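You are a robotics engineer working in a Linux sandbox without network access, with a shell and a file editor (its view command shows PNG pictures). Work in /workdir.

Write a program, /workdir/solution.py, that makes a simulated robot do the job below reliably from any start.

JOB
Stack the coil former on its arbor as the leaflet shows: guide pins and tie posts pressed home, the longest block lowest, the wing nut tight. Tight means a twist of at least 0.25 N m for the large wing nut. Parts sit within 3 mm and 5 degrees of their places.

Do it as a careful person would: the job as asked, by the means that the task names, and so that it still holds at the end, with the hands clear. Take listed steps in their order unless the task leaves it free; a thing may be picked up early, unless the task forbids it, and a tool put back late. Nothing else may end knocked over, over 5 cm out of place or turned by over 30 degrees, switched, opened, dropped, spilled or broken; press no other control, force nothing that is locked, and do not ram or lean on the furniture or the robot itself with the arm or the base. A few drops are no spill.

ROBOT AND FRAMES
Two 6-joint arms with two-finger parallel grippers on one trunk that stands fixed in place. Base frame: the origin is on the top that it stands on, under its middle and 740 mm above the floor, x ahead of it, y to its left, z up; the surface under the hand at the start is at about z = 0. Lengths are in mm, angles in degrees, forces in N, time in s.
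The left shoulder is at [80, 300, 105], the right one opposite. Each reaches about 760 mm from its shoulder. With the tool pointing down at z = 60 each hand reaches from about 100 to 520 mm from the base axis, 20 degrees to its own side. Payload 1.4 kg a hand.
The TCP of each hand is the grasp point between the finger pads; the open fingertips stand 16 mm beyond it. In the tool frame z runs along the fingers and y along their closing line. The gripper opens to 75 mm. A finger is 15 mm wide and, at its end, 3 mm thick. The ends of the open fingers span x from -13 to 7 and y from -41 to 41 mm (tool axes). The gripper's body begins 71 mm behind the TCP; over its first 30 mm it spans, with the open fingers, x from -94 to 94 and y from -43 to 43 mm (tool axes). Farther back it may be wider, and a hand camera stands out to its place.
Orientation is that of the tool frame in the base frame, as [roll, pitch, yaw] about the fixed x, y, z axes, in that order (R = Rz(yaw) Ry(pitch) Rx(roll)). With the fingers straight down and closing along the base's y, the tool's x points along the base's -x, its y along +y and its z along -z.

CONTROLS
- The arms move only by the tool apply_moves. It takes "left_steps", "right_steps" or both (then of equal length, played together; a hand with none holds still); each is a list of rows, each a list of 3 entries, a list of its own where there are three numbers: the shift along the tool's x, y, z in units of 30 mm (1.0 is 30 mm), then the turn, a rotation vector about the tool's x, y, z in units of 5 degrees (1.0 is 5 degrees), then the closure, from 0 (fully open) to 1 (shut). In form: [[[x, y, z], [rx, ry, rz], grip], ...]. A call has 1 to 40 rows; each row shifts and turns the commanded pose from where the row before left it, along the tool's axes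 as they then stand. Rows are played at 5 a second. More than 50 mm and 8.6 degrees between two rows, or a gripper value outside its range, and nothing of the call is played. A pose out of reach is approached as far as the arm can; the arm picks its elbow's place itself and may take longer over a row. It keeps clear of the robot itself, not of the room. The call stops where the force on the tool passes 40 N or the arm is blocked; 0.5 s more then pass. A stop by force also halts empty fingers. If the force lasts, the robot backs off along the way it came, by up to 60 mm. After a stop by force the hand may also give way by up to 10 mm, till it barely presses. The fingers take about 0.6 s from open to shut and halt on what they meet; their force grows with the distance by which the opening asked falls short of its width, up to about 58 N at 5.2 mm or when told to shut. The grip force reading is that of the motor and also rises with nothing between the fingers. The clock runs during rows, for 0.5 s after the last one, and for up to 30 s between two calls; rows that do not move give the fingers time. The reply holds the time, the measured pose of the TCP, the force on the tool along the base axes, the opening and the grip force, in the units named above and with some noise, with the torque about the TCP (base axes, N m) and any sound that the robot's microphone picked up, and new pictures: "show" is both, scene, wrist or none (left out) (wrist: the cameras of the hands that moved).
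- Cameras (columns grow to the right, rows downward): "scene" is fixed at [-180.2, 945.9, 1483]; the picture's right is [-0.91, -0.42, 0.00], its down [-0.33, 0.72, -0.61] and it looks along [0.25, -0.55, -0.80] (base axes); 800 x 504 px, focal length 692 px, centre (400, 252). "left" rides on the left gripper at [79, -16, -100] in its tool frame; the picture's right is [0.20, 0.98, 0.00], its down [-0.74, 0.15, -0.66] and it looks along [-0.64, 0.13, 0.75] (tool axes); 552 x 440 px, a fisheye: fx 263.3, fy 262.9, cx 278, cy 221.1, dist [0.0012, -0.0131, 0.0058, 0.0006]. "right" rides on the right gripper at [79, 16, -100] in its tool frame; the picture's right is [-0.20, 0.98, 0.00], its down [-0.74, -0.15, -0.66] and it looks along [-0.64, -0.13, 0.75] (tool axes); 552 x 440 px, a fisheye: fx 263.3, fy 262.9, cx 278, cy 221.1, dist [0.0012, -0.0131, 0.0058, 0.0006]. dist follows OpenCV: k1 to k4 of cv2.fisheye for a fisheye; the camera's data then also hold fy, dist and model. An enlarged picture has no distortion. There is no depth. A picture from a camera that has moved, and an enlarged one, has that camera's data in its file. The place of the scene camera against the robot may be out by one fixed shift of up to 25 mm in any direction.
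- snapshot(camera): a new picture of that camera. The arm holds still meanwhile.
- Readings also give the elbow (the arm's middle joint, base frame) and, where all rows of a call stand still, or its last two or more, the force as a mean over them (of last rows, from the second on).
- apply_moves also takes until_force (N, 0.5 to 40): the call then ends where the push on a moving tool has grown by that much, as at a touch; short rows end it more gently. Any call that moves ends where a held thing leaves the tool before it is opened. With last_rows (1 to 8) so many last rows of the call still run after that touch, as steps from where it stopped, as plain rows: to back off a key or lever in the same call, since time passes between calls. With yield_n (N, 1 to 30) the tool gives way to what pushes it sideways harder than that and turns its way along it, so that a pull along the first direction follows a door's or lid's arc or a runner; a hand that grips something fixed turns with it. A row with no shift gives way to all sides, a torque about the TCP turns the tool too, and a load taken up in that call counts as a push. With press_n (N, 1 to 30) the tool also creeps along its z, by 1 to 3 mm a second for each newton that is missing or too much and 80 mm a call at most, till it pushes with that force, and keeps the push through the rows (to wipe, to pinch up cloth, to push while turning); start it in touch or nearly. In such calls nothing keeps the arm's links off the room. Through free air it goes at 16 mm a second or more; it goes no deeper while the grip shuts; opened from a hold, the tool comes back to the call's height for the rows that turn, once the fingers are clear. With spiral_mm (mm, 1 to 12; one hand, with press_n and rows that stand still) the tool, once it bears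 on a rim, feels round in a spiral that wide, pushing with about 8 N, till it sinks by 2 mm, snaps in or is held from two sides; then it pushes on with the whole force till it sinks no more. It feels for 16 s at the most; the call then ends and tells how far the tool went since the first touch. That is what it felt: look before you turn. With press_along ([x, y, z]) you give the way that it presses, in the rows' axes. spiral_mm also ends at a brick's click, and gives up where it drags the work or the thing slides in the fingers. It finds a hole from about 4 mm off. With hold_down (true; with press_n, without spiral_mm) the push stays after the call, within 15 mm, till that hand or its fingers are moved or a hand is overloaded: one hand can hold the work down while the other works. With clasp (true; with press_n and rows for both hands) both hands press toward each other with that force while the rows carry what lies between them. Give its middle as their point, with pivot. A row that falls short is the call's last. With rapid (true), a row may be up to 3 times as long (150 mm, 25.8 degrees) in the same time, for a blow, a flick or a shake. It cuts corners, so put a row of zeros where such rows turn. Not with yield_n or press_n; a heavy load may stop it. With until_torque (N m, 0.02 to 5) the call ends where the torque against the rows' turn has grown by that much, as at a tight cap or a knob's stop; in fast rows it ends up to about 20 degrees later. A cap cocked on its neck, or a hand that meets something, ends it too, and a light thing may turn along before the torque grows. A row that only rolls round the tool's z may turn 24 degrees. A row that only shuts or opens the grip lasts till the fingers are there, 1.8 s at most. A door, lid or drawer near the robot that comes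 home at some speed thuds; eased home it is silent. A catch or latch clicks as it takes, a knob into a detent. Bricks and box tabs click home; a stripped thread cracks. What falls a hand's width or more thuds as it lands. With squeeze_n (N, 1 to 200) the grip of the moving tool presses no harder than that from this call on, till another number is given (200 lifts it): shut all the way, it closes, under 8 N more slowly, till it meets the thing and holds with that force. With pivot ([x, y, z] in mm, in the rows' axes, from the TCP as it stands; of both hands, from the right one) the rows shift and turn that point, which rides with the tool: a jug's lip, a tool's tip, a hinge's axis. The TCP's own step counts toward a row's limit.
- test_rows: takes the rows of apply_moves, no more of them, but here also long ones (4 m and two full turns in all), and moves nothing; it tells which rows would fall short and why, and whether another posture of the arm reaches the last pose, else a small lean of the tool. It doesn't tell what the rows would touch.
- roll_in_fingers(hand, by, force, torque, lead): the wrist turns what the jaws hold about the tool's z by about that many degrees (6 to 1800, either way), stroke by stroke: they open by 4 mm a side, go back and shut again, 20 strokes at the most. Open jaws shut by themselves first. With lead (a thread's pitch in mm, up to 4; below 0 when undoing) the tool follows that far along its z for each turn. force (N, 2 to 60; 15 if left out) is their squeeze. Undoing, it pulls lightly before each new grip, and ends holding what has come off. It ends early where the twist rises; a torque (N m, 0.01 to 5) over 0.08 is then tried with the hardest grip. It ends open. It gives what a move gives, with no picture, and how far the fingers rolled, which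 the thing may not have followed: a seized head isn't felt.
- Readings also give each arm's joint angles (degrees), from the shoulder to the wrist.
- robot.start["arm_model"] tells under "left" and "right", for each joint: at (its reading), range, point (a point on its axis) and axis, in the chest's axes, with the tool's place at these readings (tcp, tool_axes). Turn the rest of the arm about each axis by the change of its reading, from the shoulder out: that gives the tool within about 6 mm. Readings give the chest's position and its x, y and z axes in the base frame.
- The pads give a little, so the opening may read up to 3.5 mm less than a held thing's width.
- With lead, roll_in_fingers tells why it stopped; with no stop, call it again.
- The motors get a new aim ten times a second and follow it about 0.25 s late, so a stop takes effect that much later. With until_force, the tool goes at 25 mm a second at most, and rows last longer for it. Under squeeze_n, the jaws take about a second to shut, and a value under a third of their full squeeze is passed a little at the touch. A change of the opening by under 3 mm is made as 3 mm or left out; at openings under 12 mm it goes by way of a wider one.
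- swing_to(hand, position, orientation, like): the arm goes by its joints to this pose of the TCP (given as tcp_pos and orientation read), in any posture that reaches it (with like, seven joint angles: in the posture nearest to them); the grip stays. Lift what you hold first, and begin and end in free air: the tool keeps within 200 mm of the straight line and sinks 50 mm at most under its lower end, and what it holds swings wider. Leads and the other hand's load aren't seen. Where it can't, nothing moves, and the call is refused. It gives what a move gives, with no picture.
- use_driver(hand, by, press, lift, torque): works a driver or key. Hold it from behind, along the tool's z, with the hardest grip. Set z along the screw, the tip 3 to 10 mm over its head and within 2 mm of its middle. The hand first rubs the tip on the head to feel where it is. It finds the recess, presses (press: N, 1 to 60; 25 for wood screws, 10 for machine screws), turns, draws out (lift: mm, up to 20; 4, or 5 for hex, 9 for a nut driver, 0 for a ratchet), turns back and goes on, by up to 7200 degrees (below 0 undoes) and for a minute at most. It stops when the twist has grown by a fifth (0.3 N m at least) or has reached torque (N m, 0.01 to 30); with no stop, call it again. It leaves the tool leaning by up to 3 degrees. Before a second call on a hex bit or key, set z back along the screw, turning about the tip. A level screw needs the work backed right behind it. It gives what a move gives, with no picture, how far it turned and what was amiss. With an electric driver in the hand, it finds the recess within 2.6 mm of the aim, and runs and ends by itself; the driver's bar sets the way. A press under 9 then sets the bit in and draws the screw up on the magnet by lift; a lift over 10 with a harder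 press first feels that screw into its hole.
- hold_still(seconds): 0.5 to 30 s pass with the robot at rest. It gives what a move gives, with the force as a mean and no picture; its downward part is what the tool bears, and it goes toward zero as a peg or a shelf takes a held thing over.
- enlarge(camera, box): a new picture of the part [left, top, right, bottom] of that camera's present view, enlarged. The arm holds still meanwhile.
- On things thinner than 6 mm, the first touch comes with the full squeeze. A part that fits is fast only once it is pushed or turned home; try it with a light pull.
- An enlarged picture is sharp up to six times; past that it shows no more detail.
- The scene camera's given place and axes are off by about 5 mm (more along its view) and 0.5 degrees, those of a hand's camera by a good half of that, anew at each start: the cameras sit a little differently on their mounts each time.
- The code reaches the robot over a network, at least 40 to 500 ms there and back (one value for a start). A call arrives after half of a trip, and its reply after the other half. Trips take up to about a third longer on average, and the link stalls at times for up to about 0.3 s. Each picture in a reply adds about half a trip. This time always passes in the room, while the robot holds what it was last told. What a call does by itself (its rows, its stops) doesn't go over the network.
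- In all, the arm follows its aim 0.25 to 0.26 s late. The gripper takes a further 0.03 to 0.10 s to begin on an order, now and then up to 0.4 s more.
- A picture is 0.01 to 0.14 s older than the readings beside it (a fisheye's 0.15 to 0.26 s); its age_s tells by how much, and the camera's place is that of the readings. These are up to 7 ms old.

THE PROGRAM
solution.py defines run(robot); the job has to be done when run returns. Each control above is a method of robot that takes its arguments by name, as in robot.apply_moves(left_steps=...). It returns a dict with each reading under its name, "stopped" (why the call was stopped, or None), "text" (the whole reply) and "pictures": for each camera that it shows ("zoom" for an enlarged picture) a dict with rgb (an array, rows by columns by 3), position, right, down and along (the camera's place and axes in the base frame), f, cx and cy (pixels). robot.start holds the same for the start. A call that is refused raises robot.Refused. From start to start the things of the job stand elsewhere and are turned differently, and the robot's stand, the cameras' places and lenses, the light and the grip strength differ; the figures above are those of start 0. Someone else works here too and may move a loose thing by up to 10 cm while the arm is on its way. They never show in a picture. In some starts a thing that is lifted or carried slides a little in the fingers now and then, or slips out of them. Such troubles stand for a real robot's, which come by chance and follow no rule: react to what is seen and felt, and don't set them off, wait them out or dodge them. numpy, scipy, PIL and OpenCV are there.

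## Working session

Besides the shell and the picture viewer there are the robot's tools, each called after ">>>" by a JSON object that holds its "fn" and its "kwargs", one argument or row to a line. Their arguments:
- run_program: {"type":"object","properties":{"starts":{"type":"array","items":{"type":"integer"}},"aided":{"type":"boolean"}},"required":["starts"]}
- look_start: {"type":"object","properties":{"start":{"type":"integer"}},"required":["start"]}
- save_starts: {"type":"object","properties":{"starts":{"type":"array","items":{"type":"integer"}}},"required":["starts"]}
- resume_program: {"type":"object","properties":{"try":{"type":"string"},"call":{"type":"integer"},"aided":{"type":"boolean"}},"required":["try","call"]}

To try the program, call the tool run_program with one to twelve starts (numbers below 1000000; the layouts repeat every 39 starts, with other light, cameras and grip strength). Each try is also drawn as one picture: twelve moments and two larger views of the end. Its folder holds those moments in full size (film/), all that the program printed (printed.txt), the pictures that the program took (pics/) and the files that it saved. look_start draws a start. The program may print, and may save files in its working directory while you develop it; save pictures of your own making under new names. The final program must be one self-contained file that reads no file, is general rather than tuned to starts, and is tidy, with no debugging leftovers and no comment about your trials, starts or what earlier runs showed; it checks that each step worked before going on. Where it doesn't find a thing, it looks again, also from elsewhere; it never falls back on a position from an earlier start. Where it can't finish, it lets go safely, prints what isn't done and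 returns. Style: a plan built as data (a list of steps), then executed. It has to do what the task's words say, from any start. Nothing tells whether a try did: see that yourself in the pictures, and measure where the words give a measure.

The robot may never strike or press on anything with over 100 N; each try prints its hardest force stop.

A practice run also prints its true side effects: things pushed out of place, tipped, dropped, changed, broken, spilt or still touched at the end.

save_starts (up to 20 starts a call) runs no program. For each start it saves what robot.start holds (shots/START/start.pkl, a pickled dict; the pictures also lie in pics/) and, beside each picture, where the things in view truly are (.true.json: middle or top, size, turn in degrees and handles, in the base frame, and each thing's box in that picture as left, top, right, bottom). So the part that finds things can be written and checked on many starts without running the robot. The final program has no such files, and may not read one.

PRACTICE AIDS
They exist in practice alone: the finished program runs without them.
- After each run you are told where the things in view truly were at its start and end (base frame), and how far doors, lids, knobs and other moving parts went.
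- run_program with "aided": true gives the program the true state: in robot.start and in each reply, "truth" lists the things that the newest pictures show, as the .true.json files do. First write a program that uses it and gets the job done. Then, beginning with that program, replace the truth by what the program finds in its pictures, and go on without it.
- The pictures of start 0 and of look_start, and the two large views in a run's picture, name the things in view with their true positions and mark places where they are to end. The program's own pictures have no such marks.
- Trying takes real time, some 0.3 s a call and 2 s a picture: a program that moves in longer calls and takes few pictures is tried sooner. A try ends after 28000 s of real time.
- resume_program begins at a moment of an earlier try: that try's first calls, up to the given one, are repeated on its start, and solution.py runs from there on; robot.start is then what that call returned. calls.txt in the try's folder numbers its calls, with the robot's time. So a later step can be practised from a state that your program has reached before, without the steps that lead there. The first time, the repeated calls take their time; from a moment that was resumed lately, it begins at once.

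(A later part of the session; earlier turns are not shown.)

```bash
cd /workdir; cat src/40_hand.py src/50_vision.py
```

```text
# ------------------------------------------------------------------------------------------------------- hands

TRAVEL, CARRY, SLOW, CREEP = 36.0, 26.0, 10.0, 4.0      # mm a row
WEIGHT = 0.6                                            # of a part, roughly


def camera_pose(picture):
    pose = shift(*picture["position"])
    axes = np.column_stack([picture["right"], picture["down"], picture["along"]])
    pose[:3, :3] = Rotation.from_matrix(axes).as_matrix()
    return pose


def strides(poses):
    """The size of each step between poses, in mm; a degree counts as five."""
    steps = untwist(inverse(poses[:-1]) @ poses[1:])
    return np.maximum(norm(steps[:, :3]), 5 * norm(steps[:, 3:]))


class Hand:
    """One arm, steered joint by joint so that friction and softness can be allowed for."""

    def __init__(self, robot, name):
        self.robot, self.name, self.side = robot, name, 1 if name == "left" else -1
        self.aim = None
        self.snapped = False                            # whether its load has been heard to snap home
        self.take(robot.start)
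        self.first_picture = robot.start["pictures"][name]
        self.model = ArmModel(self.side, inverse(self.reading) @ camera_pose(self.first_picture))
        self.extra_trail = np.zeros((2, 6))             # what this arm has been seen to trail by beyond the rule
        self.closure = 0.0
        grey = self.first_picture["rgb"][350:430, 210:310].mean((0, 1))                 # the gripper's own body
        self.balance = np.float32(grey.mean() / grey)
        self.held = None                                # the thing in the fingers
        self.hold = None                                # its pose in the tool frame

    def take(self, reply):
        self.reading = shift(*reply[self.name + "_tcp_pos"])
        self.reading[:3, :3] = Rotation.from_euler("xyz", reply[self.name + "_orientation"], degrees=True).as_matrix()
        self.opening = reply[self.name + "_grip_width"]
        self.force = np.array(reply.get(self.name + "_mean force", reply[self.name + "_ft_force"]))
        self.torque = np.array(reply[self.name + "_torque"])
        for sound in re.findall("snap|pop", reply.get("heard") or ""):
            self.snapped = sound == "snap"
        joints = backward(self.reading, self.side)
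        if np.isnan(joints).any():
            joints = np.delete(reply[self.name + "_joint angles"], 2)
        if self.aim is None:
            self.aim = joints
        self.joints = joints - BACKLASH * np.clip((self.aim - joints) / (0.5 * FRICTION), -1, 1)

    @property
    def pose(self):
        return self.model.tool(self.joints)

    @property
    def load(self):
        """The pose of the thing in the fingers."""
        return self.pose @ self.hold

    @property
    def has_dropped(self):
        return self.held is not None and self.opening < self.held.kind.width - 4.5

    @property
    def shape(self):
        return gripper(round(self.opening), self.side)

    def anchor(self):
        """Tell the arm to stay where it is; rows count from the commanded pose, and after this that is known."""
        pose = self.reading
        self.aim = backward(pose, self.side)
        angles = Rotation.from_matrix(pose[:3, :3]).as_euler("xyz", degrees=True)
        try:
            self.take(self.robot.swing_to(hand=self.name, position=where(pose).tolist(), orientation=angles.tolist()))
        except self.robot.Refused:
            pass

    def play(self, aims, rest=2, **options):
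        """Send these joint aims as rows, and then some rows of rest."""
        aims = np.vstack([self.aim, *aims])
        parts = np.ceil(strides(forward(aims, self.side)) / 41).clip(1).astype(int)
        aims = [a + (b - a) * (n + 1) / count for a, b, count in zip(aims, aims[1:], parts) for n in range(count)]
        aims += aims[-1:] * rest
        for first in range(0, len(aims), 40):
            poses = forward([self.aim] + aims[first:first + 40], self.side)
            steps = untwist(inverse(poses[:-1]) @ poses[1:])
            rows = [[(step[:3] / 30).tolist(), (step[3:] / 5).tolist(), self.closure] for step in steps]
            reply = self.robot.apply_moves(**{self.name + "_steps": rows}, show="none", **options)
            self.aim = aims[first + len(rows) - 1]
            self.take(reply)
            if reply["stopped"] or "out of reach" in reply["text"]:
                self.anchor()
                raise Setback(f"the {self.name} arm was stopped: {reply['stopped'] or 'out of reach'}")

    def follow(self, path, pace=TRAVEL, free=True, strain=0.0, **options):
        """Go through these joint angles, easing in and out.

        Each joint is aimed past its place by what it trails, and by the strain where the tool is to push meanwhile.
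        """
        path = np.vstack([self.joints, *path])
        path = np.vstack([np.linspace(a, b, 6)[:-1] for a, b in zip(path, path[1:])] + [path[-1]])
        length = np.concatenate([[0], np.cumsum(strides(forward(path, self.side)))]) + 1e-6 * np.arange(len(path))
        count = math.ceil(length[-1] / pace) + 2
        speed = np.minimum(np.minimum(np.arange(count) + 1, count - np.arange(count)), 3)
        marks = np.cumsum(speed) / speed.sum() * length[-1]
        places = np.column_stack([np.interp(marks, length, column) for column in path.T])
        aims, aim, reached, way = [], self.aim, self.joints, np.zeros(6)
        for place in places:
            moves = abs(place - reached) > np.where(way * (place - reached) > 0, 0, 0.1)
            way = np.where(moves, np.sign(place - reached), way)
            aim = np.where(moves, place + np.where(way > 0, *self.trail(place)), aim)
            reached = np.where(moves, place, reached)
            aims.append(aim + strain)
        self.play(aims, **options)
        if free:
            self.learn_trail(way * (abs(places[-1] - places[max(-4, -count)]) > 0.5))

    def trail(self, joints):
        lift = (0, 0, WEIGHT if self.held else 0)
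        return (trailing(joints, self.side) + self.extra_trail
                + deflection(joints, self.side, lift, where(forward(joints, self.side))))

    def learn_trail(self, way):
        misses = self.aim - self.joints - self.trail(self.joints)
        if abs(misses).min(0).max() > 3:
            self.anchor()
            raise Setback(f"the {self.name} arm did not get where it was sent")
        self.extra_trail += 0.15 * (way == [[1], [-1]]) * misses.clip(-0.4, 0.4)

    def relax(self):
        """Take the aims back toward the joints, till the arm would not spring anywhere if it came free."""
        for _ in range(4):
            upper, lower = self.trail(self.joints)
            strain = self.aim - self.joints
            if np.maximum(strain - upper, lower - strain).max() < 0.7:
                return
            self.ease_to(self.joints + strain.clip(0.6 * lower, 0.6 * upper))

    def ease_to(self, aim, **options):
        self.play(np.linspace(self.aim, aim, 2 + int(abs(aim - self.aim).max() / 1.5))[1:], **options)

    def line(self, pose, pace=SLOW, free=True):
        """Go straight to a pose of the tool."""
        start = self.pose
        count = math.ceil(strides(np.array([start, pose]))[0] / 15 + 1e-6)
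        path = self.model.joints(between(start, pose, (np.arange(count) + 1) / count))
        if leeway(path).min() < 0:
            raise Setback(f"the {self.name} arm cannot reach so far")
        self.follow(path, pace, free)

    def push(self, pose, force, point):
        """Aim at a pose of the tool, and so far past it that it pushes there with this force at a point."""
        if strides(np.array([self.pose, pose]))[0] > 50:
            raise Setback(f"the {self.name} hand is not where it should push")
        aim = self.model.joints(pose) + deflection(self.joints, self.side, force, point)
        self.ease_to(aim.clip(LOWEST + 1, HIGHEST - 1))

    def grip(self, opening):
        if opening:
            self.relax()
        self.closure = float(np.clip(1 - opening / OPEN, 0, 1))
        self.play([self.aim], rest=3)

    def picture(self, zoom=None):
        if zoom is None:
            return self.robot.snapshot(camera=self.name)["pictures"][self.name]
        return self.robot.enlarge(camera=self.name, box=zoom)["pictures"]["zoom"]


# ------------------------------------------------------------------------------------------------------ seeing

FIELD_OF_VIEW = 59.5                    # from the axis to the rim of the lens


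@dataclass
class Fit:
    """A shape fitted to edges.  What the edges alone tell about a further motion is rows @ motion = values."""
    pose: np.ndarray
    support: float                      # the share of the expected edges that is there
    seen: float                         # the share of the outline that is in view
    rows: np.ndarray = None
    values: np.ndarray = None


class View:
    """A hand camera's picture, with the camera's pose and the joint angles at which it was taken."""

    def __init__(self, hand, picture):
        self.hand, self.picture = hand, picture
        self.joints, self.gripper = hand.joints, gripper(round(hand.opening))
        self.pose = hand.model.camera(hand.joints)
        self.image = cv2.GaussianBlur(picture["rgb"].astype(np.float32) * hand.balance, (0, 0), 0.7)

    @property
    def eye(self):
        return where(self.pose)

    @property
    def tool(self):
        return self.pose @ inverse(self.hand.model.lens())

    def pixels(self, points):
        picture, local = self.picture, carry(inverse(self.pose), points)
        if picture.get("model") == "fisheye":
            radius = norm(local[..., :2]) + 1e-9
            angle = np.arctan2(radius, local[..., Z])
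            scale = angle * np.polyval([*picture["dist"][::-1], 1], np.minimum(angle, 1.3) ** 2) / radius
        else:
            scale = 1 / np.maximum(local[..., Z], 1)
        focal = [picture["f"], picture.get("fy", picture["f"])]
        return local[..., :2] * scale[..., None] * focal + [picture["cx"], picture["cy"]]

    def frames(self, points):
        """Which points fall inside the picture."""
        pixels, size = self.pixels(points), np.array(self.image.shape[1::-1])
        ahead = unit(points - self.eye) @ self.pose[:3, Z] > math.cos(FIELD_OF_VIEW * RAD)
        return ahead & ((pixels > 3) & (pixels < size - 4)).all(-1)

    def with_gripper(self, blockers):
        """Blockers are (shape, pose, allowance); None stands for none, not even the camera's own gripper."""
        return [] if blockers is None else [(self.gripper, self.tool, 1.0), *blockers]

    def shows(self, points, blockers):
        """Which points are in plain view."""
        shown = self.frames(points)
        for shape, pose, grow in self.with_gripper(blockers):
            back = inverse(pose)
            shown[shown] = ~shape.hides(carry(back, self.eye), carry(back, points[shown]), grow)
        return shown

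    def cover(self, blockers):
        """A mask of the pixels that the gripper and the blockers take up."""
        mask = np.zeros(self.image.shape[:2], np.float32)
        for shape, pose, _ in self.with_gripper(blockers):
            for hull in shape.hulls:
                corners = carry(pose, hull.points[hull.vertices])
                points = np.linspace(corners, corners[:, None], 5).reshape(-1, 3) if len(corners) < 20 else corners
                points = points[unit(points - self.eye) @ self.pose[:3, Z] > 0.1]
                if len(points) > 2:
                    cv2.fillConvexPoly(mask, cv2.convexHull(self.pixels(points).astype(np.int32)), 1)
        return cv2.dilate(mask, np.ones((5, 5)))

    def sample(self, image, pixels):
        """The image's values at pixels that are given as a table of (column, row)."""
        return cv2.remap(image, pixels.astype(np.float32), None, cv2.INTER_LINEAR, borderMode=cv2.BORDER_CONSTANT)

    def grain(self):
        """The direction of the edge at each pixel, as cosine and sine of twice its angle; zero where there is none."""
        dx, dy = (cv2.Sobel(self.image, cv2.CV_32F, *order, scale=1 / 8) for order in ((1, 0), (0, 1)))
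        xx, xy, yy = ((a * b).sum(2) for a, b in ((dx, dx), (dx, dy), (dy, dy)))
        return np.dstack([xx - yy, 2 * xy]) / (xx + yy + 5 ** 2)[..., None]

    def expect(self, shape, pose, blockers):
        """The shape's edge points that should show, their pixels and normals, and their share of the outline."""
        edges = shape.outline(carry(inverse(pose), self.eye))
        shown = self.shows(carry(pose, edges[:, 0]), blockers)
        points, directions = edges[shown, 0], edges[shown, 1]
        pixels = self.pixels(carry(pose, points))
        along = unit(self.pixels(carry(pose, points + 0.1 * directions)) - pixels)
        return points, pixels, along[:, ::-1] * [1, -1], shown.sum() / max(len(shown), 1)

    def agreement(self, pixels, normals, shifts=np.zeros((1, 2))):
        """How well the picture's edges run like the expected ones, for each shift of them and each point."""
        twice = np.column_stack([normals[:, 0] ** 2 - normals[:, 1] ** 2, 2 * normals[:, 0] * normals[:, 1]])
        return (self.sample(self.grain, pixels + shifts[:, None]) * twice).sum(-1)

    def nearest_edges(self, pixels, normals, reach):
        """How far along its normal each pixel is from an edge; not a number where none is within reach."""
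        steps = np.arange(-reach - 1, reach + 1.01, 0.5)
        line = pixels[:, None] + steps[:, None] * normals[:, None]
        aside = normals[:, None, ::-1] * [1, -1]
        profile = sum(self.sample(self.image, line + k * aside) for k in (-1, 0, 1)) / 3
        slope, steps = norm(profile[:, 2:] - profile[:, :-2]), steps[2:-2]
        before, here, after = slope[:, :-2], slope[:, 1:-1], slope[:, 2:]
        peaks = (here >= after) & (here > before) & (here > 4)
        rating = peaks * np.minimum(here, 20 + 0.15 * here) * np.exp(-0.5 * (steps / (0.8 * reach)) ** 2)
        best = np.arange(len(pixels)), rating.argmax(1)
        fine = 0.25 * (before - after)[best] / np.minimum((before - 2 * here + after)[best], -1e-6)
        return np.where(peaks[best], steps[best[1]] + fine, np.nan)

    def rate_shifts(self, shape, pose, reach, blockers):
        """How well the shape fits when it is shifted by up to reach mm across the picture.

        Returns three axes, the last of them along the line of sight, and a square table over the first two.
        """
        points, pixels, normals, seen = self.expect(shape, pose, blockers)
        if len(points) < 15:
            return None
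        middle = carry(pose, points.mean(0))
        axes = np.linalg.svd([middle - self.eye])[2][::-1]
        scale = self.pixels(middle + axes[:2]) - self.pixels(middle)
        steps = np.linspace(-reach, reach, 2 * min(math.ceil(reach * norm(scale).max() / 1.5), 22) + 1)
        thin = slice(None, None, 1 + len(pixels) // 200)
        ratings = self.agreement(pixels[thin], normals[thin], np.column_stack(grid(steps, steps)) @ scale).mean(1)
        return axes, ratings.reshape(len(steps), -1) * min(1, 0.4 + 0.8 * seen)


def align(shape, guesses, reach, views, blockers=()):
    """Shift each guess by up to reach mm to where it fits the views best; best guesses first."""
    rated = []
    for guess in guesses:
        tables = list(filter(None, (view.rate_shifts(shape, guess, reach, blockers) for view in views)))
        if tables:
            steps = np.linspace(-reach, reach, len(tables[0][1]))
            moves = np.column_stack(grid(steps, steps, steps if tables[1:] else 0)) @ tables[0][0]
            ratings = -0.05 * norm(moves) / reach
            for axes, table in tables:
                cells = np.rint((axes[:2] @ moves.T / reach + 1).clip(0, 2) * (len(table) // 2)).astype(int)
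                ratings += table[tuple(cells)]
            rated.append((ratings.max(), shift(*moves[ratings.argmax()]) @ guess))
    return [guess for _, guess in sorted(rated, key=lambda entry: -entry[0])]


def fit(shape, start, frame, spread, views, blockers=(), reaches=(6, 4, 3, 2, 2), guess=None):
    """Fit a shape to the edges in the views.

    It is expected at start, give or take the spread: shifts along and turns about the axes of the frame.
    The search begins at the guess.
    """
    back = inverse(frame)
    motion = np.zeros(6) if guess is None else untwist(back @ guess @ inverse(start) @ frame)
    placed = lambda: frame @ twist(motion) @ back @ start
    for reach in reaches:
        matches, supported, seen = [], [], []
        for view in views:
            points, pixels, normals, share = view.expect(shape, placed(), blockers)
            seen.append(share)
            if len(points) >= 8:
                offsets = view.nearest_edges(pixels, normals, reach)
                supported.append(np.mean((abs(offsets) < 1) & (view.agreement(pixels, normals)[0] > 0.25)))
                found = np.isfinite(offsets)
                matches.append((view, points[found], normals[found], ((pixels * normals).sum(1) + offsets)[found]))
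        if not matches:
            return Fit(start, 0.0, 0.0)
        for _ in range(3):
            rows, misses = [], []
            for view, points, normals, targets in matches:
                points = carry(placed(), points)
                probes = points + np.vstack([np.zeros(3), 0.01 * frame[:3, :3].T])[:, None]
                places = (view.pixels(probes) * normals).sum(-1)
                slopes = (places[1:] - places[0]).T / 0.01
                miss = targets - places[0]
                weight = 2 * min(1, 8 / math.sqrt(len(miss) + 1)) / np.hypot(1, miss / (0.2 * reach))
                levers = carry(back, points) - motion[:3]
                rows.append(weight[:, None] * np.hstack([slopes, np.cross(levers, slopes) * RAD]))
                misses.append(weight * miss)
            rows = np.vstack(rows)
            values = np.concatenate(misses) + rows @ motion
            motion = np.linalg.solve(rows.T @ rows + np.diag(1 / np.square(spread)), rows.T @ values)
    return Fit(placed(), np.mean(np.sqrt(supported)) ** 2, max(seen), rows, values - rows @ motion)


class Calibration:
    """Works out both arms' errors, and the arbor's place, from all sightings of the arbor and of the fingers."""

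    NOISE = np.array([0.25] * 3 + [0.08] * 3)           # of a camera's pose, beyond what the arm's model explains

    def __init__(self, hands, arbor):
        self.hands, self.arbor = hands, arbor
        self.sightings = {hand: [] for hand in hands}

    def add(self, view, found, of_arbor=True):
        """Keep a fit that was made in the camera's frame."""
        basis, rows = np.linalg.qr(found.rows)
        damping = inverse(np.linalg.cholesky(np.eye(6) + (rows * self.NOISE ** 2) @ rows.T))
        self.sightings[view.hand].append((view.joints, of_arbor, inverse(found.pose) @ view.pose,
                                          damping @ rows, damping @ basis.T @ found.values))

    def misses(self, hand, errors, arbor):
        """For each set of errors and each sighting, how far they disagree."""
        joints, of_arbor, seen, rows, values = map(np.array, zip(*self.sightings[hand]))
        errors = errors[:, None]
        expected = np.where(of_arbor[:, None, None], inverse(hand.model.camera(joints, errors)) @ arbor[:, None],
                            inverse(hand.model.lens(errors)))
        return (rows @ untwist(expected @ seen)[..., None])[..., 0] - values

    def solve(self, rounds=2, freedom=100.0):
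        """Improve the errors; the arbor's place may change by about so much with them."""
        size = len(ArmModel.SPREAD)
        probes = 1e-3 * np.vstack([np.zeros(size + 3), np.eye(size + 3)])
        level = lambda moves: shift(moves[..., 0], moves[..., 1]) @ self.arbor.pose @ turn(Z, moves[..., 2])
        for _ in range(rounds):
            spread = np.concatenate([ArmModel.SPREAD, ArmModel.SPREAD, [freedom] * 3])
            rows = [np.diag(1 / spread)]
            values = [-np.concatenate([hand.model.errors for hand in self.hands] + [np.zeros(3)]) / spread]
            for n, hand in enumerate(self.hands):
                if self.sightings[hand]:
                    misses = self.misses(hand, hand.model.errors + probes[:, :size], level(probes[:, size:]))
                    lengths = norm(misses[0])
                    misses /= np.hypot(1, lengths / max(4, 2 * np.median(lengths)))[:, None]
                    block = np.zeros((misses[0].size, len(spread)))
                    block[:, np.r_[n * size:(n + 1) * size, -3:0]] = (misses[1:] - misses[0]).reshape(size + 3, -1).T
                    rows.append(block / 1e-3)
                    values.append(-misses[0].ravel())
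            step = np.linalg.lstsq(np.vstack(rows), np.concatenate(values), rcond=None)[0]
            for n, hand in enumerate(self.hands):
                hand.model.errors = hand.model.errors + step[n * size:(n + 1) * size]
            self.arbor.pose = level(step[-3:])
```

```bash
cd /workdir; cat src/55_things.py src/60_space.py src/65_search.py
```

```text
# ------------------------------------------------------------------------------------------------------ things

TINTS = {       # about 1 on a thing of that colour and 0 on the table, whatever the brightness
    "red": lambda r, g, b: (r - g - np.maximum(g - b, 0)) / (r + g) / 0.12,
    "yellow": lambda r, g, b: (np.minimum(r, g) - b) / (g + b) / 0.15,
    "green": lambda r, g, b: (g - np.maximum(r, b)) / (g + b) / 0.1,
    "blue": lambda r, g, b: ((b - r) / (b + r) - 0.15) / 0.3,
    "grey": lambda r, g, b: 1.3 - np.maximum(abs(b - r), abs(g - r)) / (b + r) / 0.1,
}


@dataclass(eq=False)
class Kind:
    """A sort of thing.  Its frame has z up as it stands in the finished former, and the origin at its foot."""
    name: str
    shape: Shape
    tint: str = "grey"
    rests: list = field(default_factory=lambda: [np.eye(4)])    # how it lies on the table, over the origin
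    period: int = 180                   # the turn after which it looks the same as it lies
    width: float = 0.0                  # between the pads
    grips: list = ()                    # poses of the tool in its frame
    spin: int = 180                     # the step in which a grip may go round it
    chords: list = ()                   # where else it can be lifted: (point, turn from crosswise, width)

    @property
    def long_axis(self):
        return X if self.spin == 180 else Z


@dataclass(eq=False)
class Thing:
    kind: Kind
    pose: np.ndarray = None             # None while its place isn't known
    placed: bool = False

    @property
    def middle(self):
        return carry(self.pose, self.kind.shape.middle)


def resting(shape, tilt):
    """The pose in which a shape, tilted so, lies on the table over the origin."""
    middle = carry(tilt, shape.middle)
    return shift(-middle[X], -middle[Y], -carry(tilt, shape.corners)[:, Z].min()) @ tilt


def pinch(lean, depth):
    """A leaning tool whose pads are centred on the origin and reach so far below it."""
    tool = tool_pose(0, lean)
    rim = carry(tool, [(9, 0, -45), (7, 0, 16), (-4, 0, 16), (-26, 0, -13)])
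    low = rim[:, Z].argmin()
    ends = [np.interp(rim[low, Z] + depth, side[:, Z], side[:, X]) for side in (rim[low::-1], rim[low:])]
    return shift(-np.mean(ends), 0, -rim[low, Z] - depth) @ tool


def lying_grips(height, depth, tilts):
    """Grips on a turned piece that lies on its side, with the fingers tilted toward its foot."""
    return [shift(z=height) @ turn(Y, -90) @ turn(Z, heading) @ pinch(sign * tilt, depth)
            for tilt in tilts for heading, sign in ((180, 1), (0, -1))]


def flat(name, tint, size, radius, bores, offsets):
    holes = [(x, z, bores[x != 0]) for x in (-20, 0, 20) for z in (0, size[Z])]
    grips = [shift(x, 0, size[Z] / 2) @ pinch(lean, 4) for x in offsets for lean in (-30, -15, 0, 15, 25, 30, 35, 40)]
    chords = [((x * (size[X] / 2 - radius), 0, size[Z] / 2), 0, size[Y]) for x in (-1, 0, 1)]
    return Kind(name, Shape([slab(*size[:2], radius, 0, size[Z])], holes), tint, width=size[Y], grips=grips, chords=chords)


def block(colour, tint, length, width):
    reach = (length - width) / 2 - 6
    return flat(colour + " block", tint, (length, width, 12), 0.465 * width, (10.8, 7), (-reach, 0, reach))


BASE_TOP, SHAFT = 48.0, 120.0
ARBOR = Kind("arbor", Shape([slab(166, 56, 20, -14, 0), lathe((5, 0), (5, SHAFT - 1), (4, SHAFT))],
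                            [(x, 0, 6.15) for x in (-70, -20, 20, 70)], step=4, spacing=4), rests=[shift(z=BASE_TOP)])
PLATE = flat("plate", "red", (116, 56, 5), 24, (11, 7.2), (-15, 0, 15))
PLATE.rests = [shift(z=14), shift()]
RED, YELLOW, GREEN = block("red", "red", 100, 44), block("yellow", "yellow", 90, 40), block("green", "green", 80, 36)
BLUE, WHITE = block("blue", "blue", 70, 32), block("white", "grey", 60, 28)

PIN = Kind("guide pin", Shape([lathe((1.75, 0), (3, 1.25), (3, 106.75), (1.75, 108))], spacing=3), width=6, spin=15)
PIN.rests = [resting(PIN.shape, turn(Y, 90))]
PIN.grips = [shift(z=height) @ tool_pose(0, lean) @ shift(z=-5) for height in (80, 96) for lean in range(-30, 61, 10)]
PIN.grips += lying_grips(90, 2.5, (-30, 0, 20, 30, 40))
PIN.chords = [((0, 0, z), 0, 6) for z in (15, 54, 93)]

POST = Kind("tie post", Shape([lathe((1.7, 0), (3, 1.3), (3, 10)), lathe((6.5, 10), (6.5, 22), (4.5, 24)),
                               lathe((4.5, 24), (4.5, 29)), lathe((4.5, 29), (6.5, 31), (6.5, 39), (5.5, 40))],
                              step=1.5, spacing=3), "yellow", period=360, width=13, spin=15)
POST.rests = [resting(POST.shape, turn(Y, 90))]
POST.grips = lying_grips(34, 5, (-40, -20, 0, 10, 20, 25, 30, 35, 40))
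POST.chords = [((0, 0, 16), 0, 13), ((0, 0, 34), 0, 13)] + [((0, y, 20), 90, 40) for y in (0, -3.5, 3.5)]

WING = [(8, 13), (16, 16), (25, 25.6), (25, 34), (21.3, 36), (15.4, 35.7), (6.8, 22.6)]
NUT = Kind("wing nut", Shape([lathe((12.5, 0), (12.5, 12)), lathe((9.6, 12), (9.6, 23))]
                             + [np.array([[s * r, y, z] for r, z in WING for y in (-1.5, 1.5)]) for s in (1, -1)],
                             [(0, 0, 11.8)], step=1.5, spacing=3), period=360, width=25, spin=15)
NUT.rests = [resting(NUT.shape, turn(Y, tilt) @ turn(Z, spin)) for tilt, spin in ((103, 90), (91, 67), (91, 113), (0, 0))]
NUT.grips = lying_grips(4, 6, (-40, -25, -10, 0, 10, 20, 30, 40)) + [shift(z=8) @ pinch(lean, 6) for lean in (20, 35)]
NUT.chords = [((0, 0, 5), 0, 25)]

PIN_BLOCK = Kind("pin block", Shape([box((-42.5, 42.5), (-20, 20), (0, 30))], [(x, 30, 7) for x in (-25, 25)]), "yellow")
POST_BLOCK = Kind("post block", Shape([box((-45, 45), (-20, 20), (0, 16))], [(x, 16, 7) for x in (-25, 25)]), "yellow")
RIBS = Kind("plate's rest", Shape([box((-70, 70), (-44, 44), (-14, -8))]
                                  + [box((x - 3, x + 3), (-44, 44), (-8, 0)) for x in (-29, 29)]))
SOCKET = Kind("socket", Shape([box((-46, 46), (-41, 41), (-48, -14)), box((-70, 70), (-20, 20), (-48, -40))], spacing=6))
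LEAFLET = Kind("leaflet", Shape([box((0, 1), (-212, 212), (0, 297))], step=8, spacing=10))
BENCH = np.array([(-450, -612), (395, 612)])            # its corners, from the arbor; walls stand ahead and right

LOOKALIKES = (PIN_BLOCK, POST_BLOCK, YELLOW)
LOOSE = {PLATE: 6, PIN_BLOCK: 1, POST_BLOCK: 1, RED: 1, YELLOW: 1, GREEN: 1, BLUE: 1, WHITE: 1, NUT: 1, POST: 2, PIN: 2}


# ---------------------------------------------------------------------------------------------- room to move in

MARGIN = 16.0                           # kept from everything while travelling
REST = np.array([0, -35, 105, 75, 90, 0.0])             # joint angles of an arm that waits


def spine(joints, side):
    """Points along the tool's axis as the robot itself reckons them; it keeps the two hands' 65 mm apart."""
    return where(forward(joints, side)[..., None, :, :] @ shift(z=np.linspace(-165, 0, 8))).reshape(-1, 3)


class Space:
    """What one hand has to keep clear of, with the other arm as it stands or at each of the given joint angles."""

    def __init__(self, world, hand, without=(), others=None, floor=None):
        self.hand, self.bench = hand, world.bench
        self.floor = world.floor if floor is None else floor
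        other = world.other(hand)
        others = np.atleast_2d(other.joints if others is None else others)
        carried = np.vstack([other.shape.cloud] + ([carry(other.hold, other.held.kind.shape.cloud)] if other.held else []))
        self.points = np.vstack([carry(pose, shape.cloud) for shape, pose, _ in world.bodies(without)]
                                + [carry(tool, carried) for tool in other.model.tool(others)])
        self.tall = self.points[self.points[:, Z] > 28][::3]
        self.balls = np.vstack([*arm_balls(others, other.side), where(shift(-15, 0, np.arange(30, 800, 40))),
                                where(shift(60, 300 * other.side, np.arange(20, 240, 40)))])
        self.spine = spine(others, other.side)
        self.column = where(shift(60, 300 * hand.side, np.arange(20, 140, 40)))

    def clearance(self, joints, opening, load=None):
        """The smallest gap round the arm at these joint angles; a load is (shape, pose in the tool frame)."""
        hand = self.hand
        tool = hand.model.tool(joints)
        shape = gripper(round(opening), hand.side)
        corners = carry(tool, shape.corners)
        arm = arm_balls(joints, hand.side)
        balls = np.vstack([self.balls, self.column, arm[:4]])
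        heights = corners[:, Z] - self.floor
        gaps = [np.where(shape.corners[:, Z] > 0, 8 + 3 * heights, heights - 2).min(),     # fingertips may graze
                arm[:, Z].min() - ARM_RADIUS - self.floor, cdist(spine(joints, hand.side), self.spine).min() - 65,
                self.bench[1, X] - corners[:, X].max(),
                min(corners[:, Y].min(), arm[:, Y].min() - ARM_RADIUS) - self.bench[0, Y],
                cdist(arm, self.tall).min(initial=999) - ARM_RADIUS, cdist(arm, self.balls).min() - 2 * ARM_RADIUS - 10]
        for body, pose in [(shape, tool)] + ([(load[0], tool @ load[1])] if load else []):
            back = inverse(pose)
            near = self.points[norm(self.points - carry(pose, body.middle)) < body.radius + 30]
            gaps += [body.distance(carry(back, near)).min(initial=99), body.distance(carry(back, balls)).min() - 55]
        if load:
            gaps.append(carry(tool @ load[1], load[0].corners)[:, Z].min())
        return min(gaps)

    def route(self, goal):
        """Joint angles to go through on the way to the goal: the shortest free way over lifted and random postures."""
        hand = self.hand
        random = np.random.default_rng(0)
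        ends = np.array([hand.joints, goal])
        tools = hand.model.tool(ends)
        lifts = [ends + [0, shoulder, elbow, 0, 0, 0] for shoulder, elbow in ((-5, 0), (-8, -5), (-20, 5), (-20, -15), (-35, 5))]
        lifts += [hand.model.joints(lifted) for by in (30, 70) for lifted in (shift(z=by) @ tools, tools @ shift(z=-by))]
        for margin, count in ((MARGIN, 60), (0.7 * MARGIN, 150), (0.4 * MARGIN, 300)):
            scattered = (hand.joints + random.uniform(-0.2, 1.2, (count, 6)).clip(0, 1) * (goal - hand.joints)
                         + random.normal([0, -18, -5, 0, 0, 0], [15, 12, 15, 15, 10, 15], (count, 6)))
            nodes = np.vstack([*lifts, REST, scattered])
            way = self.shortest_way(np.vstack([ends, nodes[leeway(nodes) > 3]]), margin, random)
            if way is not None:
                return way
        raise Setback(f"the {hand.name} arm finds no free way")

    def shortest_way(self, nodes, margin, random):
        """From the first of these postures to the second; near those two, the gap may be as small as it is there."""
        hand = self.hand
        load = hand.held and (hand.held.kind.shape, hand.hold)
        ends = [(where(forward(end, hand.side)), self.clearance(end, hand.opening, load)) for end in nodes[:2]]

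        def is_free(joints):
            tip = where(forward(joints, hand.side))
            need = min([margin] + [gap - 1 + margin / 80 * norm(tip - place) for place, gap in ends])
            return self.clearance(joints, hand.opening, load) >= need

        def is_open(a, b):
            count = math.ceil(strides(forward(np.linspace(a, b, 5), hand.side)).sum() / margin)
            return all(is_free(a + (b - a) * part) for part in random.permutation(np.linspace(0, 1, count + 1)))

        lengths, checked = cdist(nodes, nodes) + 10, set()
        while True:
            distance, after = dijkstra(lengths, indices=1, return_predecessors=True)
            if np.isinf(distance[0]):
                return None
            way = [0]
            while way[-1] != 1:
                way.append(after[way[-1]])
            for a, b in zip(way, way[1:]):
                if (a, b) not in checked and not is_open(nodes[a], nodes[b]):
                    blocked = slice(None) if b > 1 and not is_free(nodes[b]) else a
                    lengths[blocked, b] = lengths[b, blocked] = np.inf
                    break
                checked.add((a, b))
            else:
                return nodes[way[1:]]

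    def vantage(self, target, distances, cost, blockers=()):
        """Joint angles from which the camera has the target in plain view.

        cost(joints, sight) rates the candidates; sight is the direction from the camera to the target.
        """
        hand = self.hand
        heading, lean, roll, aside, distance = grid(np.arange(0, 360, 15), np.arange(-30, 91, 10), (-25, 0, 25),
                                                    (-15, 0, 15), distances)
        tools, lens = tool_pose(heading, lean, roll), hand.model.lens()
        sight = (tools @ lens @ turn(Y, aside) @ turn(X, 22))[:, :3, Z]
        eyes = target - distance[:, None] * sight
        tools = shift(*(eyes - where(tools @ lens)).T) @ tools
        joints = hand.model.joints(tools)
        lowest = (tools[:, Z, :3] @ hand.shape.corners.T).min(1) + tools[:, Z, 3]
        possible = np.flatnonzero((leeway(joints) > 5) & (lowest > self.floor + MARGIN))
        for shape, pose, grow in blockers:
            back = inverse(pose)
            possible = possible[~shape.hides(carry(back, target), carry(back, eyes[possible]), grow)]
        for n in possible[np.argsort((cost(joints, sight) + abs(aside) / 5)[possible])][:1500]:
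            if self.clearance(joints[n], hand.opening) > MARGIN + 4:
                return joints[n]
        raise Setback(f"the {hand.name} arm finds no place to look from")

    def best_way(self, tools, moves, opening, bonus=0.0, to_beat=-np.inf):
        """Of these tool poses, the one with the most room after each of the moves; as (rating, index or None)."""
        joints = self.hand.model.joints(moves[:, None] @ tools)
        room = leeway(joints).min(0)
        ratings = np.where(room > 3, np.minimum(room, 15) + bonus, -np.inf)
        best = (to_beat, None)
        for n in np.argsort(-ratings):
            if ratings[n] <= best[0]:
                break
            gap = 8.0
            for posture in joints[:, n]:
                gap = min(gap, self.clearance(posture, opening)) if gap >= 2 else gap
            if gap >= 2 and ratings[n] + 3 * (gap - 8) > best[0]:
                best = (ratings[n] + 3 * (gap - 8), n)
        return best


# --------------------------------------------------------------------------------------------- finding things

LYING = (6, 6, 1, 0.7, 0.7, 8)          # how far a thing that lies on the table may be from a guess


def tint_of(kind, colours):
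    return TINTS[kind.tint](*np.moveaxis(colours + 8, -1, 0))


def looks_like(kind, view, pose, blockers):
    """How much of its tint the picture has where a thing of this kind would be."""
    shape = kind.shape
    points = shape.cloud[~shape.hides(carry(inverse(pose), view.eye), shape.cloud, -0.3)]
    points = carry(pose, points)
    points = points[view.shows(points, blockers)]
    return np.median(tint_of(kind, view.sample(view.image, view.pixels(points)[None]))) if len(points) else 0.0


@functools.lru_cache(maxsize=None)
def footprints(kind, cell):
    """Filters that answer to the kind's outline on a map with cells of this size, for a ring of turns."""
    half = int((kind.shape.radius + 14) / cell)
    filters = {}
    for yaw in range(0, 180, 15):
        inside = np.zeros((2 * half + 1,) * 2, np.uint8)
        for hull in kind.shape.hulls:
            corners = carry(turn(Z, yaw) @ kind.rests[0], hull.points)[:, :2] / cell + half
            cv2.fillConvexPoly(inside, cv2.convexHull(corners.round().astype(np.int32)), 1)
        away = cv2.distanceTransform(1 - inside, cv2.DIST_L2, 3) * cell
        around = (away > 4) & (away < 13)
        filters[yaw] = np.float32(inside / inside.sum() - around / around.sum())
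    return filters


def blobs(kind, view, cover, height, bench):
    """Places and turns at which a map of the table at this height shows the kind's colour and outline."""
    cell = 2.5
    x, y = np.meshgrid(*(np.arange(max(view.eye[axis] - 400, low), min(view.eye[axis] + 400, high), cell)
                         for axis, (low, high) in enumerate(bench.T)))
    points = np.stack([x, y, np.full(x.shape, height)], -1)
    pixels = view.pixels(points)
    usable = view.frames(points) & (unit(view.eye - points)[..., Z] > 0.4) & (view.sample(cover, pixels) < 0.1)
    tints = np.float32(tint_of(kind, view.sample(view.image, pixels)).clip(0, 1) * usable)
    filters = footprints(kind, cell)
    answers = np.array([cv2.filter2D(tints, -1, kernel, borderType=cv2.BORDER_CONSTANT) for kernel in filters.values()])
    best = answers.max(0) * usable
    while best.max() > 0.2:
        at = np.unravel_index(best.argmax(), best.shape)
        yield x[at], y[at], list(filters)[answers[(slice(None), *at)].argmax()]
        best[np.hypot(x - x[at], y - y[at]) < 0.8 * kind.shape.radius] = 0


def best_fit(kind, view, guesses, reach, spread, blockers, tries=3):
    """The best supported fit that starts from one of the guesses, which are poses on the table."""
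    fits = [Fit(np.eye(4), 0.0, 0.0)]
    for pose in align(kind.shape, guesses, reach, [view], blockers)[:tries]:
        middle = carry(pose, kind.shape.middle)
        level = carry(min(guesses, key=lambda guess: abs(guess - pose)[:3, :3].sum()), kind.shape.middle)[Z]
        slide = (middle - view.eye) * (level - middle[Z]) / (middle - view.eye)[Z]
        fits.append(fit(kind.shape, shift(*slide) @ pose, shift(*middle + slide), spread, [view], blockers))
    return max(fits, key=lambda found: found.support)


def guesses_at(kind, x, y, yaw):
    turns = range(0, 360, 15) if kind is NUT else [half + off for half in range(0, kind.period, 180) for off in (-7, 0, 7)]
    return [shift(x, y) @ turn(Z, yaw + by) @ rest for rest in kind.rests for by in turns]


def search(kind, view, blockers, bench, count, spread=LYING):
    """Fits for the likeliest places of this kind in the view; at most so many places are tried."""
    top = carry(kind.rests[0], kind.shape.hulls[0].points)[:, Z].max()
    height = top if kind.rests[0][Z, Z] > 0.9 else top / 2
    for x, y, yaw in itertools.islice(blobs(kind, view, view.cover(blockers), height, bench), count):
        yield best_fit(kind, view, guesses_at(kind, x, y, yaw), 12, spread, blockers)
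```

```bash
cd /workdir; cat src/70_world.py src/75_grasps.py
```

```text
# ------------------------------------------------------------------------------------------------------- world

TALLEST, LOWEST_FLIGHT = 120.0, 10.0    # floors for the hands while something is lost, and while nothing is
UNSEEN = Kind("unseen", Shape([box((280, 430), (-260, 260), (110, BASE_TOP + SHAFT)),     # arbor and leaflet
                               box((530, 570), (-450, 450), (110, 260))], step=20, spacing=20))


def steepness(sight):
    return np.degrees(np.arcsin(-sight[..., Z]))


class World:
    """The two hands and all that is known about the table."""

    def __init__(self, robot):
        self.hands = [Hand(robot, "left"), Hand(robot, "right")]
        self.arbor = Thing(ARBOR)
        self.things = [self.arbor, Thing(UNSEEN, np.eye(4))]
        self.things += [Thing(kind) for kind, count in LOOSE.items() for _ in range(count)]
        self.bench = np.array([(-60.0, -420.0), (680.0, 420.0)])
        self.floor = TALLEST            # the hands stay above this
        self.last_seen = None           # where a thing was that has been lost
        self.setbacks = 0               # in the present step; each of them leads to other grips and viewpoints
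        self.calibration = Calibration(self.hands, self.arbor)

    def other(self, hand):
        return self.hands[hand is self.hands[0]]

    def all(self, kind):
        return [thing for thing in self.things if thing.kind is kind]

    def lost(self, kind):
        return [thing for thing in self.all(kind) if thing.pose is None]

    def bodies(self, without=()):
        """All that stands or lies somewhere, as (shape, pose, allowance)."""
        held = [hand.held for hand in self.hands]
        bodies = [(thing.kind.shape, thing.pose, 0.3 if thing.placed or thing is self.arbor else 2.0)
                  for thing in self.things if thing.pose is not None and thing not in (*without, *held)]
        return bodies + ([] if self.arbor.pose is None else [(SOCKET.shape, self.arbor.pose, -0.5)])

    def blockers(self, *without):
        """All that may hide something from a camera."""
        loads = [(hand.held.kind.shape, hand.load, 1.5) for hand in self.hands
                 if hand.held not in (None, *without)]
        return self.bodies(without) + loads + [(gripper(round(hand.opening)), hand.pose, 1.0) for hand in self.hands]

    def go(self, hand, joints, without=()):
        if abs(joints - hand.joints).max() > 2:
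            hand.follow(Space(self, hand, without).route(joints), CARRY if hand.held else TRAVEL)

    def look_at(self, hand, target, distances, cost, blockers=()):
        self.go(hand, Space(self, hand).vantage(np.asarray(target, float), distances, cost, blockers))
        return View(hand, hand.picture())

    def closeup(self, hand, point, span):
        """An enlarged view of about so many mm round a point."""
        whole = View(hand, hand.first_picture)
        half = np.clip(span / 2 / norm(point - whole.eye) * whole.picture["f"], 46, 150)
        centre = np.clip(whole.pixels(point), half, np.array(whole.image.shape[1::-1]) - half)
        return View(hand, hand.picture(np.concatenate([centre - half, centre + half]).round().astype(int).tolist()))

    # -- getting to know the arms

    def sight_fingers(self, view):
        """Learn from the open fingers how the camera sits on its mount."""
        shape = Shape(fingers(view.hand.opening, 2), step=2)
        guesses = [shift(*view.pose[:3, Z] * depth) @ view.tool for depth in range(-8, 9, 2)]
        found = max((fit(shape, view.tool, view.pose, ArmModel.SPREAD[9:15], [view], None, guess=guess)
                     for guess in align(shape, guesses, 6, [view], None)[:3]), key=lambda found: found.support)
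        if found.support > 0.3:
            self.calibration.add(view, found, of_arbor=False)

    def sight_arbor(self, view, start, doubt, blockers=()):
        """Fit the arbor in the camera's frame; the camera's place and aim are in doubt by so many degrees."""
        tilts = np.linspace(-doubt, doubt, 5 if doubt > 2 else 3 if doubt > 0.5 else 1) * (doubt > 0.5)
        guesses = [start @ turn(X, a) @ turn(Y, b) @ turn(Z, c) for a in tilts for b in tilts for c in tilts[::2]]
        spread = doubt * np.array([4, 4, 4, 1, 1, 1])
        return max((fit(ARBOR.shape, start, view.pose, spread, [view], blockers, guess=guess)
                    for guess in align(ARBOR.shape, guesses, 2 + 7 * doubt, [view], blockers)[:6]),
                   key=lambda found: found.support, default=Fit(start, 0.0, 0.0))

    def find_arbor(self, hand):
        for y in (0, 130, -130, 260, -260, 60, -60):
            view = self.look_at(hand, (360, y, 80), (330, 370, 410, 450),
                                lambda joints, sight: abs(steepness(sight) - 48) + 0.1 * norm(joints - REST))
            for rough in search(ARBOR, view, [], self.bench, 5, (20, 20, 15, 4, 4, 6)):
                if rough.support > 0.4:
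                    level = shift(*where(rough.pose)[:2], BASE_TOP) @ turn(Z, yaw_of(rough.pose) % 180)
                    found = self.sight_arbor(view, level, 5)
                    if found.support > 0.72 and found.seen > 0.6:
                        self.arbor.pose = level
                        self.calibration.add(view, found)
                        self.calibration.solve(4)
                        return view
        raise Setback("the arbor was not found")

    def calibrate(self, hand, views):
        """Look at the arbor from postures as unlike as can be, and correct the arm's model by what is seen."""
        def cost(joints, sight):
            unlike = cdist(joints * weights, np.array([REST] + [view.joints for view in views]) * weights).min(1)
            return np.maximum(abs(steepness(sight) - 42) - 17, 0) * 5 - unlike

        weights = np.array([1, 1, 0.8, 0.6, 0.8, 0.4])
        for _ in range(12):
            self.bench = BENCH + where(self.arbor.pose)[:2]
            with contextlib.suppress(Setback):
                self.go(hand, Space(self, hand).vantage(carry(self.arbor.pose, (0, 0, 45)), (230, 280, 330), cost))
            views.append(View(hand, hand.picture()))
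            known = sum(of_arbor for _, of_arbor, *_ in self.calibration.sightings[hand])
            found = self.sight_arbor(views[-1], self.arbor.pose, (6, 4, 3, 2, 1.5, 1)[min(known, 5)])
            if found.support > 0.7:
                self.calibration.add(views[-1], found)
                self.sight_fingers(views[-1])
                self.calibration.solve(3)
                if known >= 6:
                    return views
        raise Setback(f"the {hand.name} camera does not make out the arbor")

    def get_ready(self):
        """Calibrate both arms, and find the leaflet, which leans back behind the arbor, and the parts."""
        left, right = self.hands
        for hand in self.hands:
            hand.anchor()
            self.sight_fingers(View(hand, hand.first_picture))
        self.go(right, REST)
        views = self.calibrate(left, [self.find_arbor(left)])
        self.go(left, REST)
        views += self.calibrate(right, [])
        self.things.remove(self.all(UNSEEN)[0])
        for view in views:
            view.pose = view.hand.model.camera(view.joints)
        starts = [shift(*where(self.arbor.pose)[:2]) @ shift(x, y) @ turn(Y, 30)
                  for x in (170, 190, 210) for y in range(-100, 101, 25)]
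        fits = [fit(LEAFLET.shape, start, shift(*where(start)), (20, 20, 1, 0.3, 1, 5), views, self.bodies(),
                    (12, 10, 7, 4, 2)) for start in starts]
        self.things.append(Thing(LEAFLET, max(fits, key=lambda found: found.support).pose))
        self.survey(where(self.arbor.pose))

    # -- finding the loose things

    def locate(self, kind, pose, view, blockers, spread=LYING):
        """The pose of a thing that should be near this pose, if the view bears that out."""
        middle = shift(*carry(pose, kind.shape.middle))
        guesses = [middle @ turn(Z, by) @ inverse(middle) @ pose for by in (-4, 0, 4)]
        if kind is NUT:
            guesses += guesses_at(kind, *where(middle)[:2], 0)
        found = best_fit(kind, view, guesses, 6, spread, blockers, 6 if kind is NUT else 2)
        if found.support > 0.55 and found.seen > 0.5 and looks_like(kind, view, found.pose, blockers) > 0.2:
            return found
        return None

    def locate_pin(self, pose, view, blockers, reach=3):
        """Likewise for a pin that stands in its block, where it may lean a little."""
        neck = pose @ shift(z=20)
        guesses = [neck @ turn(X, a) @ turn(Y, b) @ shift(z=-20) for a in (-2.5, 0, 2.5) for b in (-2.5, 0, 2.5)]
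        spread = (reach / 2, reach / 2, reach / 3, 2.5, 2.5, 0.01)
        found = max((fit(PIN.shape, pose, neck, spread, [view], blockers, guess=guess)
                     for guess in align(PIN.shape, guesses, reach, [view], blockers)[:4]),
                    key=lambda found: found.support, default=Fit(pose, 0.0, 0.0))
        return found if found.support > 0.55 else None

    def spot(self, kind, view):
        """Give lost things of this kind a place where the view, and a closer one, show them."""
        hand = view.hand
        for rough in search(kind, view, self.blockers(), self.bench, len(self.lost(kind)) + 2):
            blockers = self.blockers()
            middle = carry(rough.pose, kind.shape.middle)
            if (not self.lost(kind) or rough.support < 0.4 or rough.seen < 0.6
                    or looks_like(kind, view, rough.pose, blockers) < 0.2
                    or min(shape.distance(carry(inverse(pose), [middle]))[0] for shape, pose, _ in blockers) < 3):
                continue
            found = rough
            if kind.shape.radius < 30 or rough.support < 0.8 or kind in LOOKALIKES:
                close = self.closeup(hand, middle, 200)
                found = self.locate(kind, rough.pose, close, blockers)
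                if found and kind in LOOKALIKES:
                    rivals = [best_fit(rival, close, guesses_at(rival, *middle[:2], yaw_of(found.pose)), 14, LYING, blockers)
                              for rival in LOOKALIKES if rival is not kind]
                    if found.support < max([0.65] + [rival.support for rival in rivals]):
                        continue
            if found:
                self.lost(kind)[0].pose = found.pose
                if kind is PLATE and found.pose[Z, 3] > 7:
                    self.things.append(Thing(RIBS, found.pose))

    def spot_pins(self, view):
        """Give lost pins a place where they stand in their block."""
        block = self.all(PIN_BLOCK)[0].pose
        for x in (-25, 25):
            pose = block @ shift(x, 0, 5)
            taken = any(pin.pose is not None and norm(where(pin.pose) - where(pose)) < 10 for pin in self.all(PIN))
            blockers = self.blockers()
            if self.lost(PIN) and not taken and view.shows(carry(pose, [(0, 0, 40), (0, 0, 108)]), blockers).all():
                found = self.locate_pin(pose, self.closeup(view.hand, carry(pose, (0, 0, 65)), 180), blockers)
                if found:
                    self.lost(PIN)[0].pose = found.pose

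    def survey(self, near):
        """Look the table over, from this point outward, until every loose thing has been found."""
        x, y = grid(*(np.arange(low + 30, high - 20, 40) for low, high in self.bench.T))
        cells = np.column_stack([x, y, np.full(len(x), 10)])
        reach = np.min([norm(cells - arm_base(side)) for side in (1, -1)], 0)
        tall = [body for body in self.bodies() if carry(body[1], body[0].corners)[:, Z].max() > 32]
        room = np.min([shape.distance(carry(inverse(pose), cells + (0, 0, up))) for shape, pose, _ in tall for up in (0, 30)], 0)
        cells = cells[(reach > 90) & (reach < 680) & (cells[:, X] > 20) & (room > 5)]
        self.floor = TALLEST
        for steep in np.roll((62, 50, 72), -(self.setbacks // 2)):
            unseen = np.ones(len(cells), bool)
            while unseen.any():
                crowd = (cdist(cells, cells[unseen]) < 170).sum(1)
                best = np.argmax(np.where(unseen, np.sqrt(crowd) - norm(cells - near) / 90, -np.inf))
                hand = self.hands[int(cells[best, Y] < 0)]
                unseen &= norm(cells - cells[best]) > 50
                try:
                    self.go(self.other(hand), REST)
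                    view = self.look_at(hand, cells[best], (260, 300, 340, 380, 420), lambda joints, sight: (
                        abs(steepness(sight) - steep) + 0.1 * norm(joints - hand.joints)), tall)
                except Setback:
                    continue
                for kind in LOOSE:
                    if kind is PIN and not self.lost(PIN_BLOCK):
                        self.spot_pins(view)
                    if self.lost(kind) and (kind is not PIN or self.last_seen is not None):
                        self.spot(kind, view)
                if not any(self.lost(kind) for kind in LOOSE):
                    self.floor = LOWEST_FLIGHT
                    return
                ring = cells[:, None] + [(40, 0, 0), (-40, 0, 0), (0, 40, 0), (0, -40, 0)]
                clear = view.shows(ring.reshape(-1, 3), []).reshape(-1, 4).all(1)
                unseen &= ~(clear & view.shows(cells, tall) & (unit(view.eye - cells)[:, Z] > 0.65))
            if self.lost(PIN) and not any(pin.pose is not None for pin in self.all(PIN)):
                self.all(PIN_BLOCK)[0].pose = self.all(POST_BLOCK)[0].pose = None
        self.floor = LOWEST_FLIGHT


# ----------------------------------------------------------------------------------------------- choosing grips

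ABOVE = 40.0                            # a hand looks at a thing from so far above its grip


@dataclass
class Step:
    """One part and its seat.  Heights are those of the part's foot above the arbor's base."""
    action: object
    kind: Kind
    x: float                            # along the base
    rim: float                          # where it first meets the arbor
    free: float                         # at or below which it may be let go
    home: float                         # where it ends


@dataclass
class Grasp:
    rating: float
    hand: Hand = None
    thing: Thing = None
    grip: np.ndarray = None             # the tool in the thing's frame
    width: float = None                 # between the pads
    opening: float = None               # on the way there


@dataclass
class Placing:
    rating: float
    seat: np.ndarray = None             # the thing's pose at height zero
    low: float = None                   # how far down the hand can take it


def spins(kind):
    return turn(Z, np.arange(0, 360, kind.spin))


def ajar(kind, by):
    return min(kind.width + by, OPEN)


def plan_placing(space, arbor, step, grip):
    """How a hand with this grip best puts the part on the arbor."""
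    seats = arbor @ shift(step.x) @ spins(step.kind)
    opening = ajar(step.kind, 8)
    crosswise = -4 * abs((seats @ grip)[:, :3, Y] @ arbor[:3, Y]) * (step.kind is PIN)
    rating, n = space.best_way(seats @ grip, shift(z=np.linspace(step.free, step.rim + 10, 4)), opening, crosswise)
    if n is None:
        return Placing(rating)
    low = step.free
    for height in np.arange(step.home, step.free, 3)[::-1]:
        joints = space.hand.model.joints(shift(z=height) @ seats[n] @ grip)
        if leeway(joints) < 3 or space.clearance(joints, opening) < 4:
            break
        low = height
    return Placing(rating - 0.3 * (low - step.home), seats[n], low)


def plan_picking(space, thing, grip, rise):
    """How a hand best takes this grip on a thing that is then to rise by so much."""
    kind = thing.kind
    grips = spins(kind) @ grip
    tools = thing.pose @ grips
    fingers_open = gripper(round(ajar(kind, 14)))
    fits = np.array([fingers_open.distance(carry(inverse(each), kind.shape.cloud)).min() > 1.5 for each in grips])
    level = np.where(fits & (abs(tools[:, Z, Y]) < 0.3), -30 * abs(tools[:, Z, Y]), -np.inf)
    rating, n = space.best_way(tools, shift(z=np.linspace(0, rise, 4)), ajar(kind, 20), level)
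    return Grasp(rating) if n is None else Grasp(rating, space.hand, thing, grips[n], kind.width, ajar(kind, 18))


def plan_moving(world, thing):
    """How a lying thing is best lifted just to be moved; for that the fingers may be askew, or come in at a slant."""
    half, skew, roll, lean = grid((0, 180), range(-30, 31, 15), range(-20, 21, 10), range(-45, 61, 15))
    whim = np.random.default_rng(world.setbacks).uniform(0, 3 * world.setbacks, len(half))
    bonus = whim - (abs(skew) + abs(roll)) / 2 - abs(lean) / 10
    best = Grasp(-np.inf)
    for hand in world.hands:
        space = Space(world, hand, (), REST, 0)
        for point, quarter, width in thing.kind.chords:
            centre = carry(thing.pose, point)
            pinches = {each: (pinch(each, min(4, centre[Z] + 0.5)), pinch(each, 2.5)) for each in set(lean)}
            tools = (shift(*centre) @ turn(Z, yaw_of(thing.pose, thing.kind.long_axis) + quarter + half + skew)
                     @ turn(X, roll) @ [pinches[each][int(rolled != 0)] for each, rolled in zip(lean, roll)])
            for opening in np.minimum(width + np.array([18, 26, 10]), OPEN):
                rating, n = space.best_way(tools, shift(z=np.linspace(0, ABOVE, 4)), opening, bonus, best.rating)
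                if n is not None:
                    best = Grasp(rating, hand, thing, inverse(thing.pose) @ tools[n], width, opening)
    return best


def plan_regrasp(world, hand, step):
    """A free place on the table where this hand can lay its load, so that it can be taken with a better grip."""
    thing, kind = hand.held, hand.held.kind
    tilt = turn(Z, -yaw_of(thing.pose, kind.long_axis)) @ shift(*-where(thing.pose)) @ thing.pose
    if kind is PIN:
        tilt = min(PIN.rests[0] @ spins(PIN), key=lambda lying: (lying @ inverse(hand.hold))[Z, Z])
    x, y, yaw = grid(np.arange(120, 521, 40), np.arange(-480, 481, 40), np.arange(0, 360, 30))
    spots = shift(x, y) @ turn(Z, yaw) @ resting(kind.shape, tilt)
    here = Space(world, hand, others=REST, floor=0)
    outline = here.points[here.points[:, Z] < 60][::3, :2]
    gaps = cdist(where(spots[::12])[:, :2], outline).min(1).repeat(12) - kind.shape.radius
    spots = spots[(gaps > 15) & (y > world.bench[0, Y] + 120)]
    rises = shift(z=np.linspace(0, ABOVE, 3))
    room = leeway(hand.model.joints(rises[:, None] @ spots @ inverse(hand.hold))).min(0)
    bonus = np.where(room > 5, np.minimum(room, 15) - norm(where(spots) - where(world.arbor.pose)) / 100, -np.inf)
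    spaces = {taker: Space(world, taker, others=REST, floor=0) for taker in world.hands}
    ends = [(plan_placing(spaces[taker], world.arbor.pose, step, grip).rating, taker, grip)
            for taker in world.hands for grip in kind.grips]
    for rating, taker, grip in sorted(ends, key=lambda end: -end[0]):
        grips = spins(kind) @ grip
        grip = grips[np.argmin((tilt @ grips)[:, Z, Z] + abs(tilt @ grips)[:, Z, Y])]
        for _ in range(8 if np.isfinite(rating) else 0):
            rating, n = spaces[taker].best_way(spots @ grip, rises, ajar(kind, 20), bonus)
            if n is None:
                break
            if here.best_way(spots[[n]] @ inverse(hand.hold), rises, min(hand.opening + 16, OPEN))[1] is not None:
                return spots[n]
            bonus[n] = -np.inf
    raise Setback(f"there is no place to take the {kind.name} anew")
```

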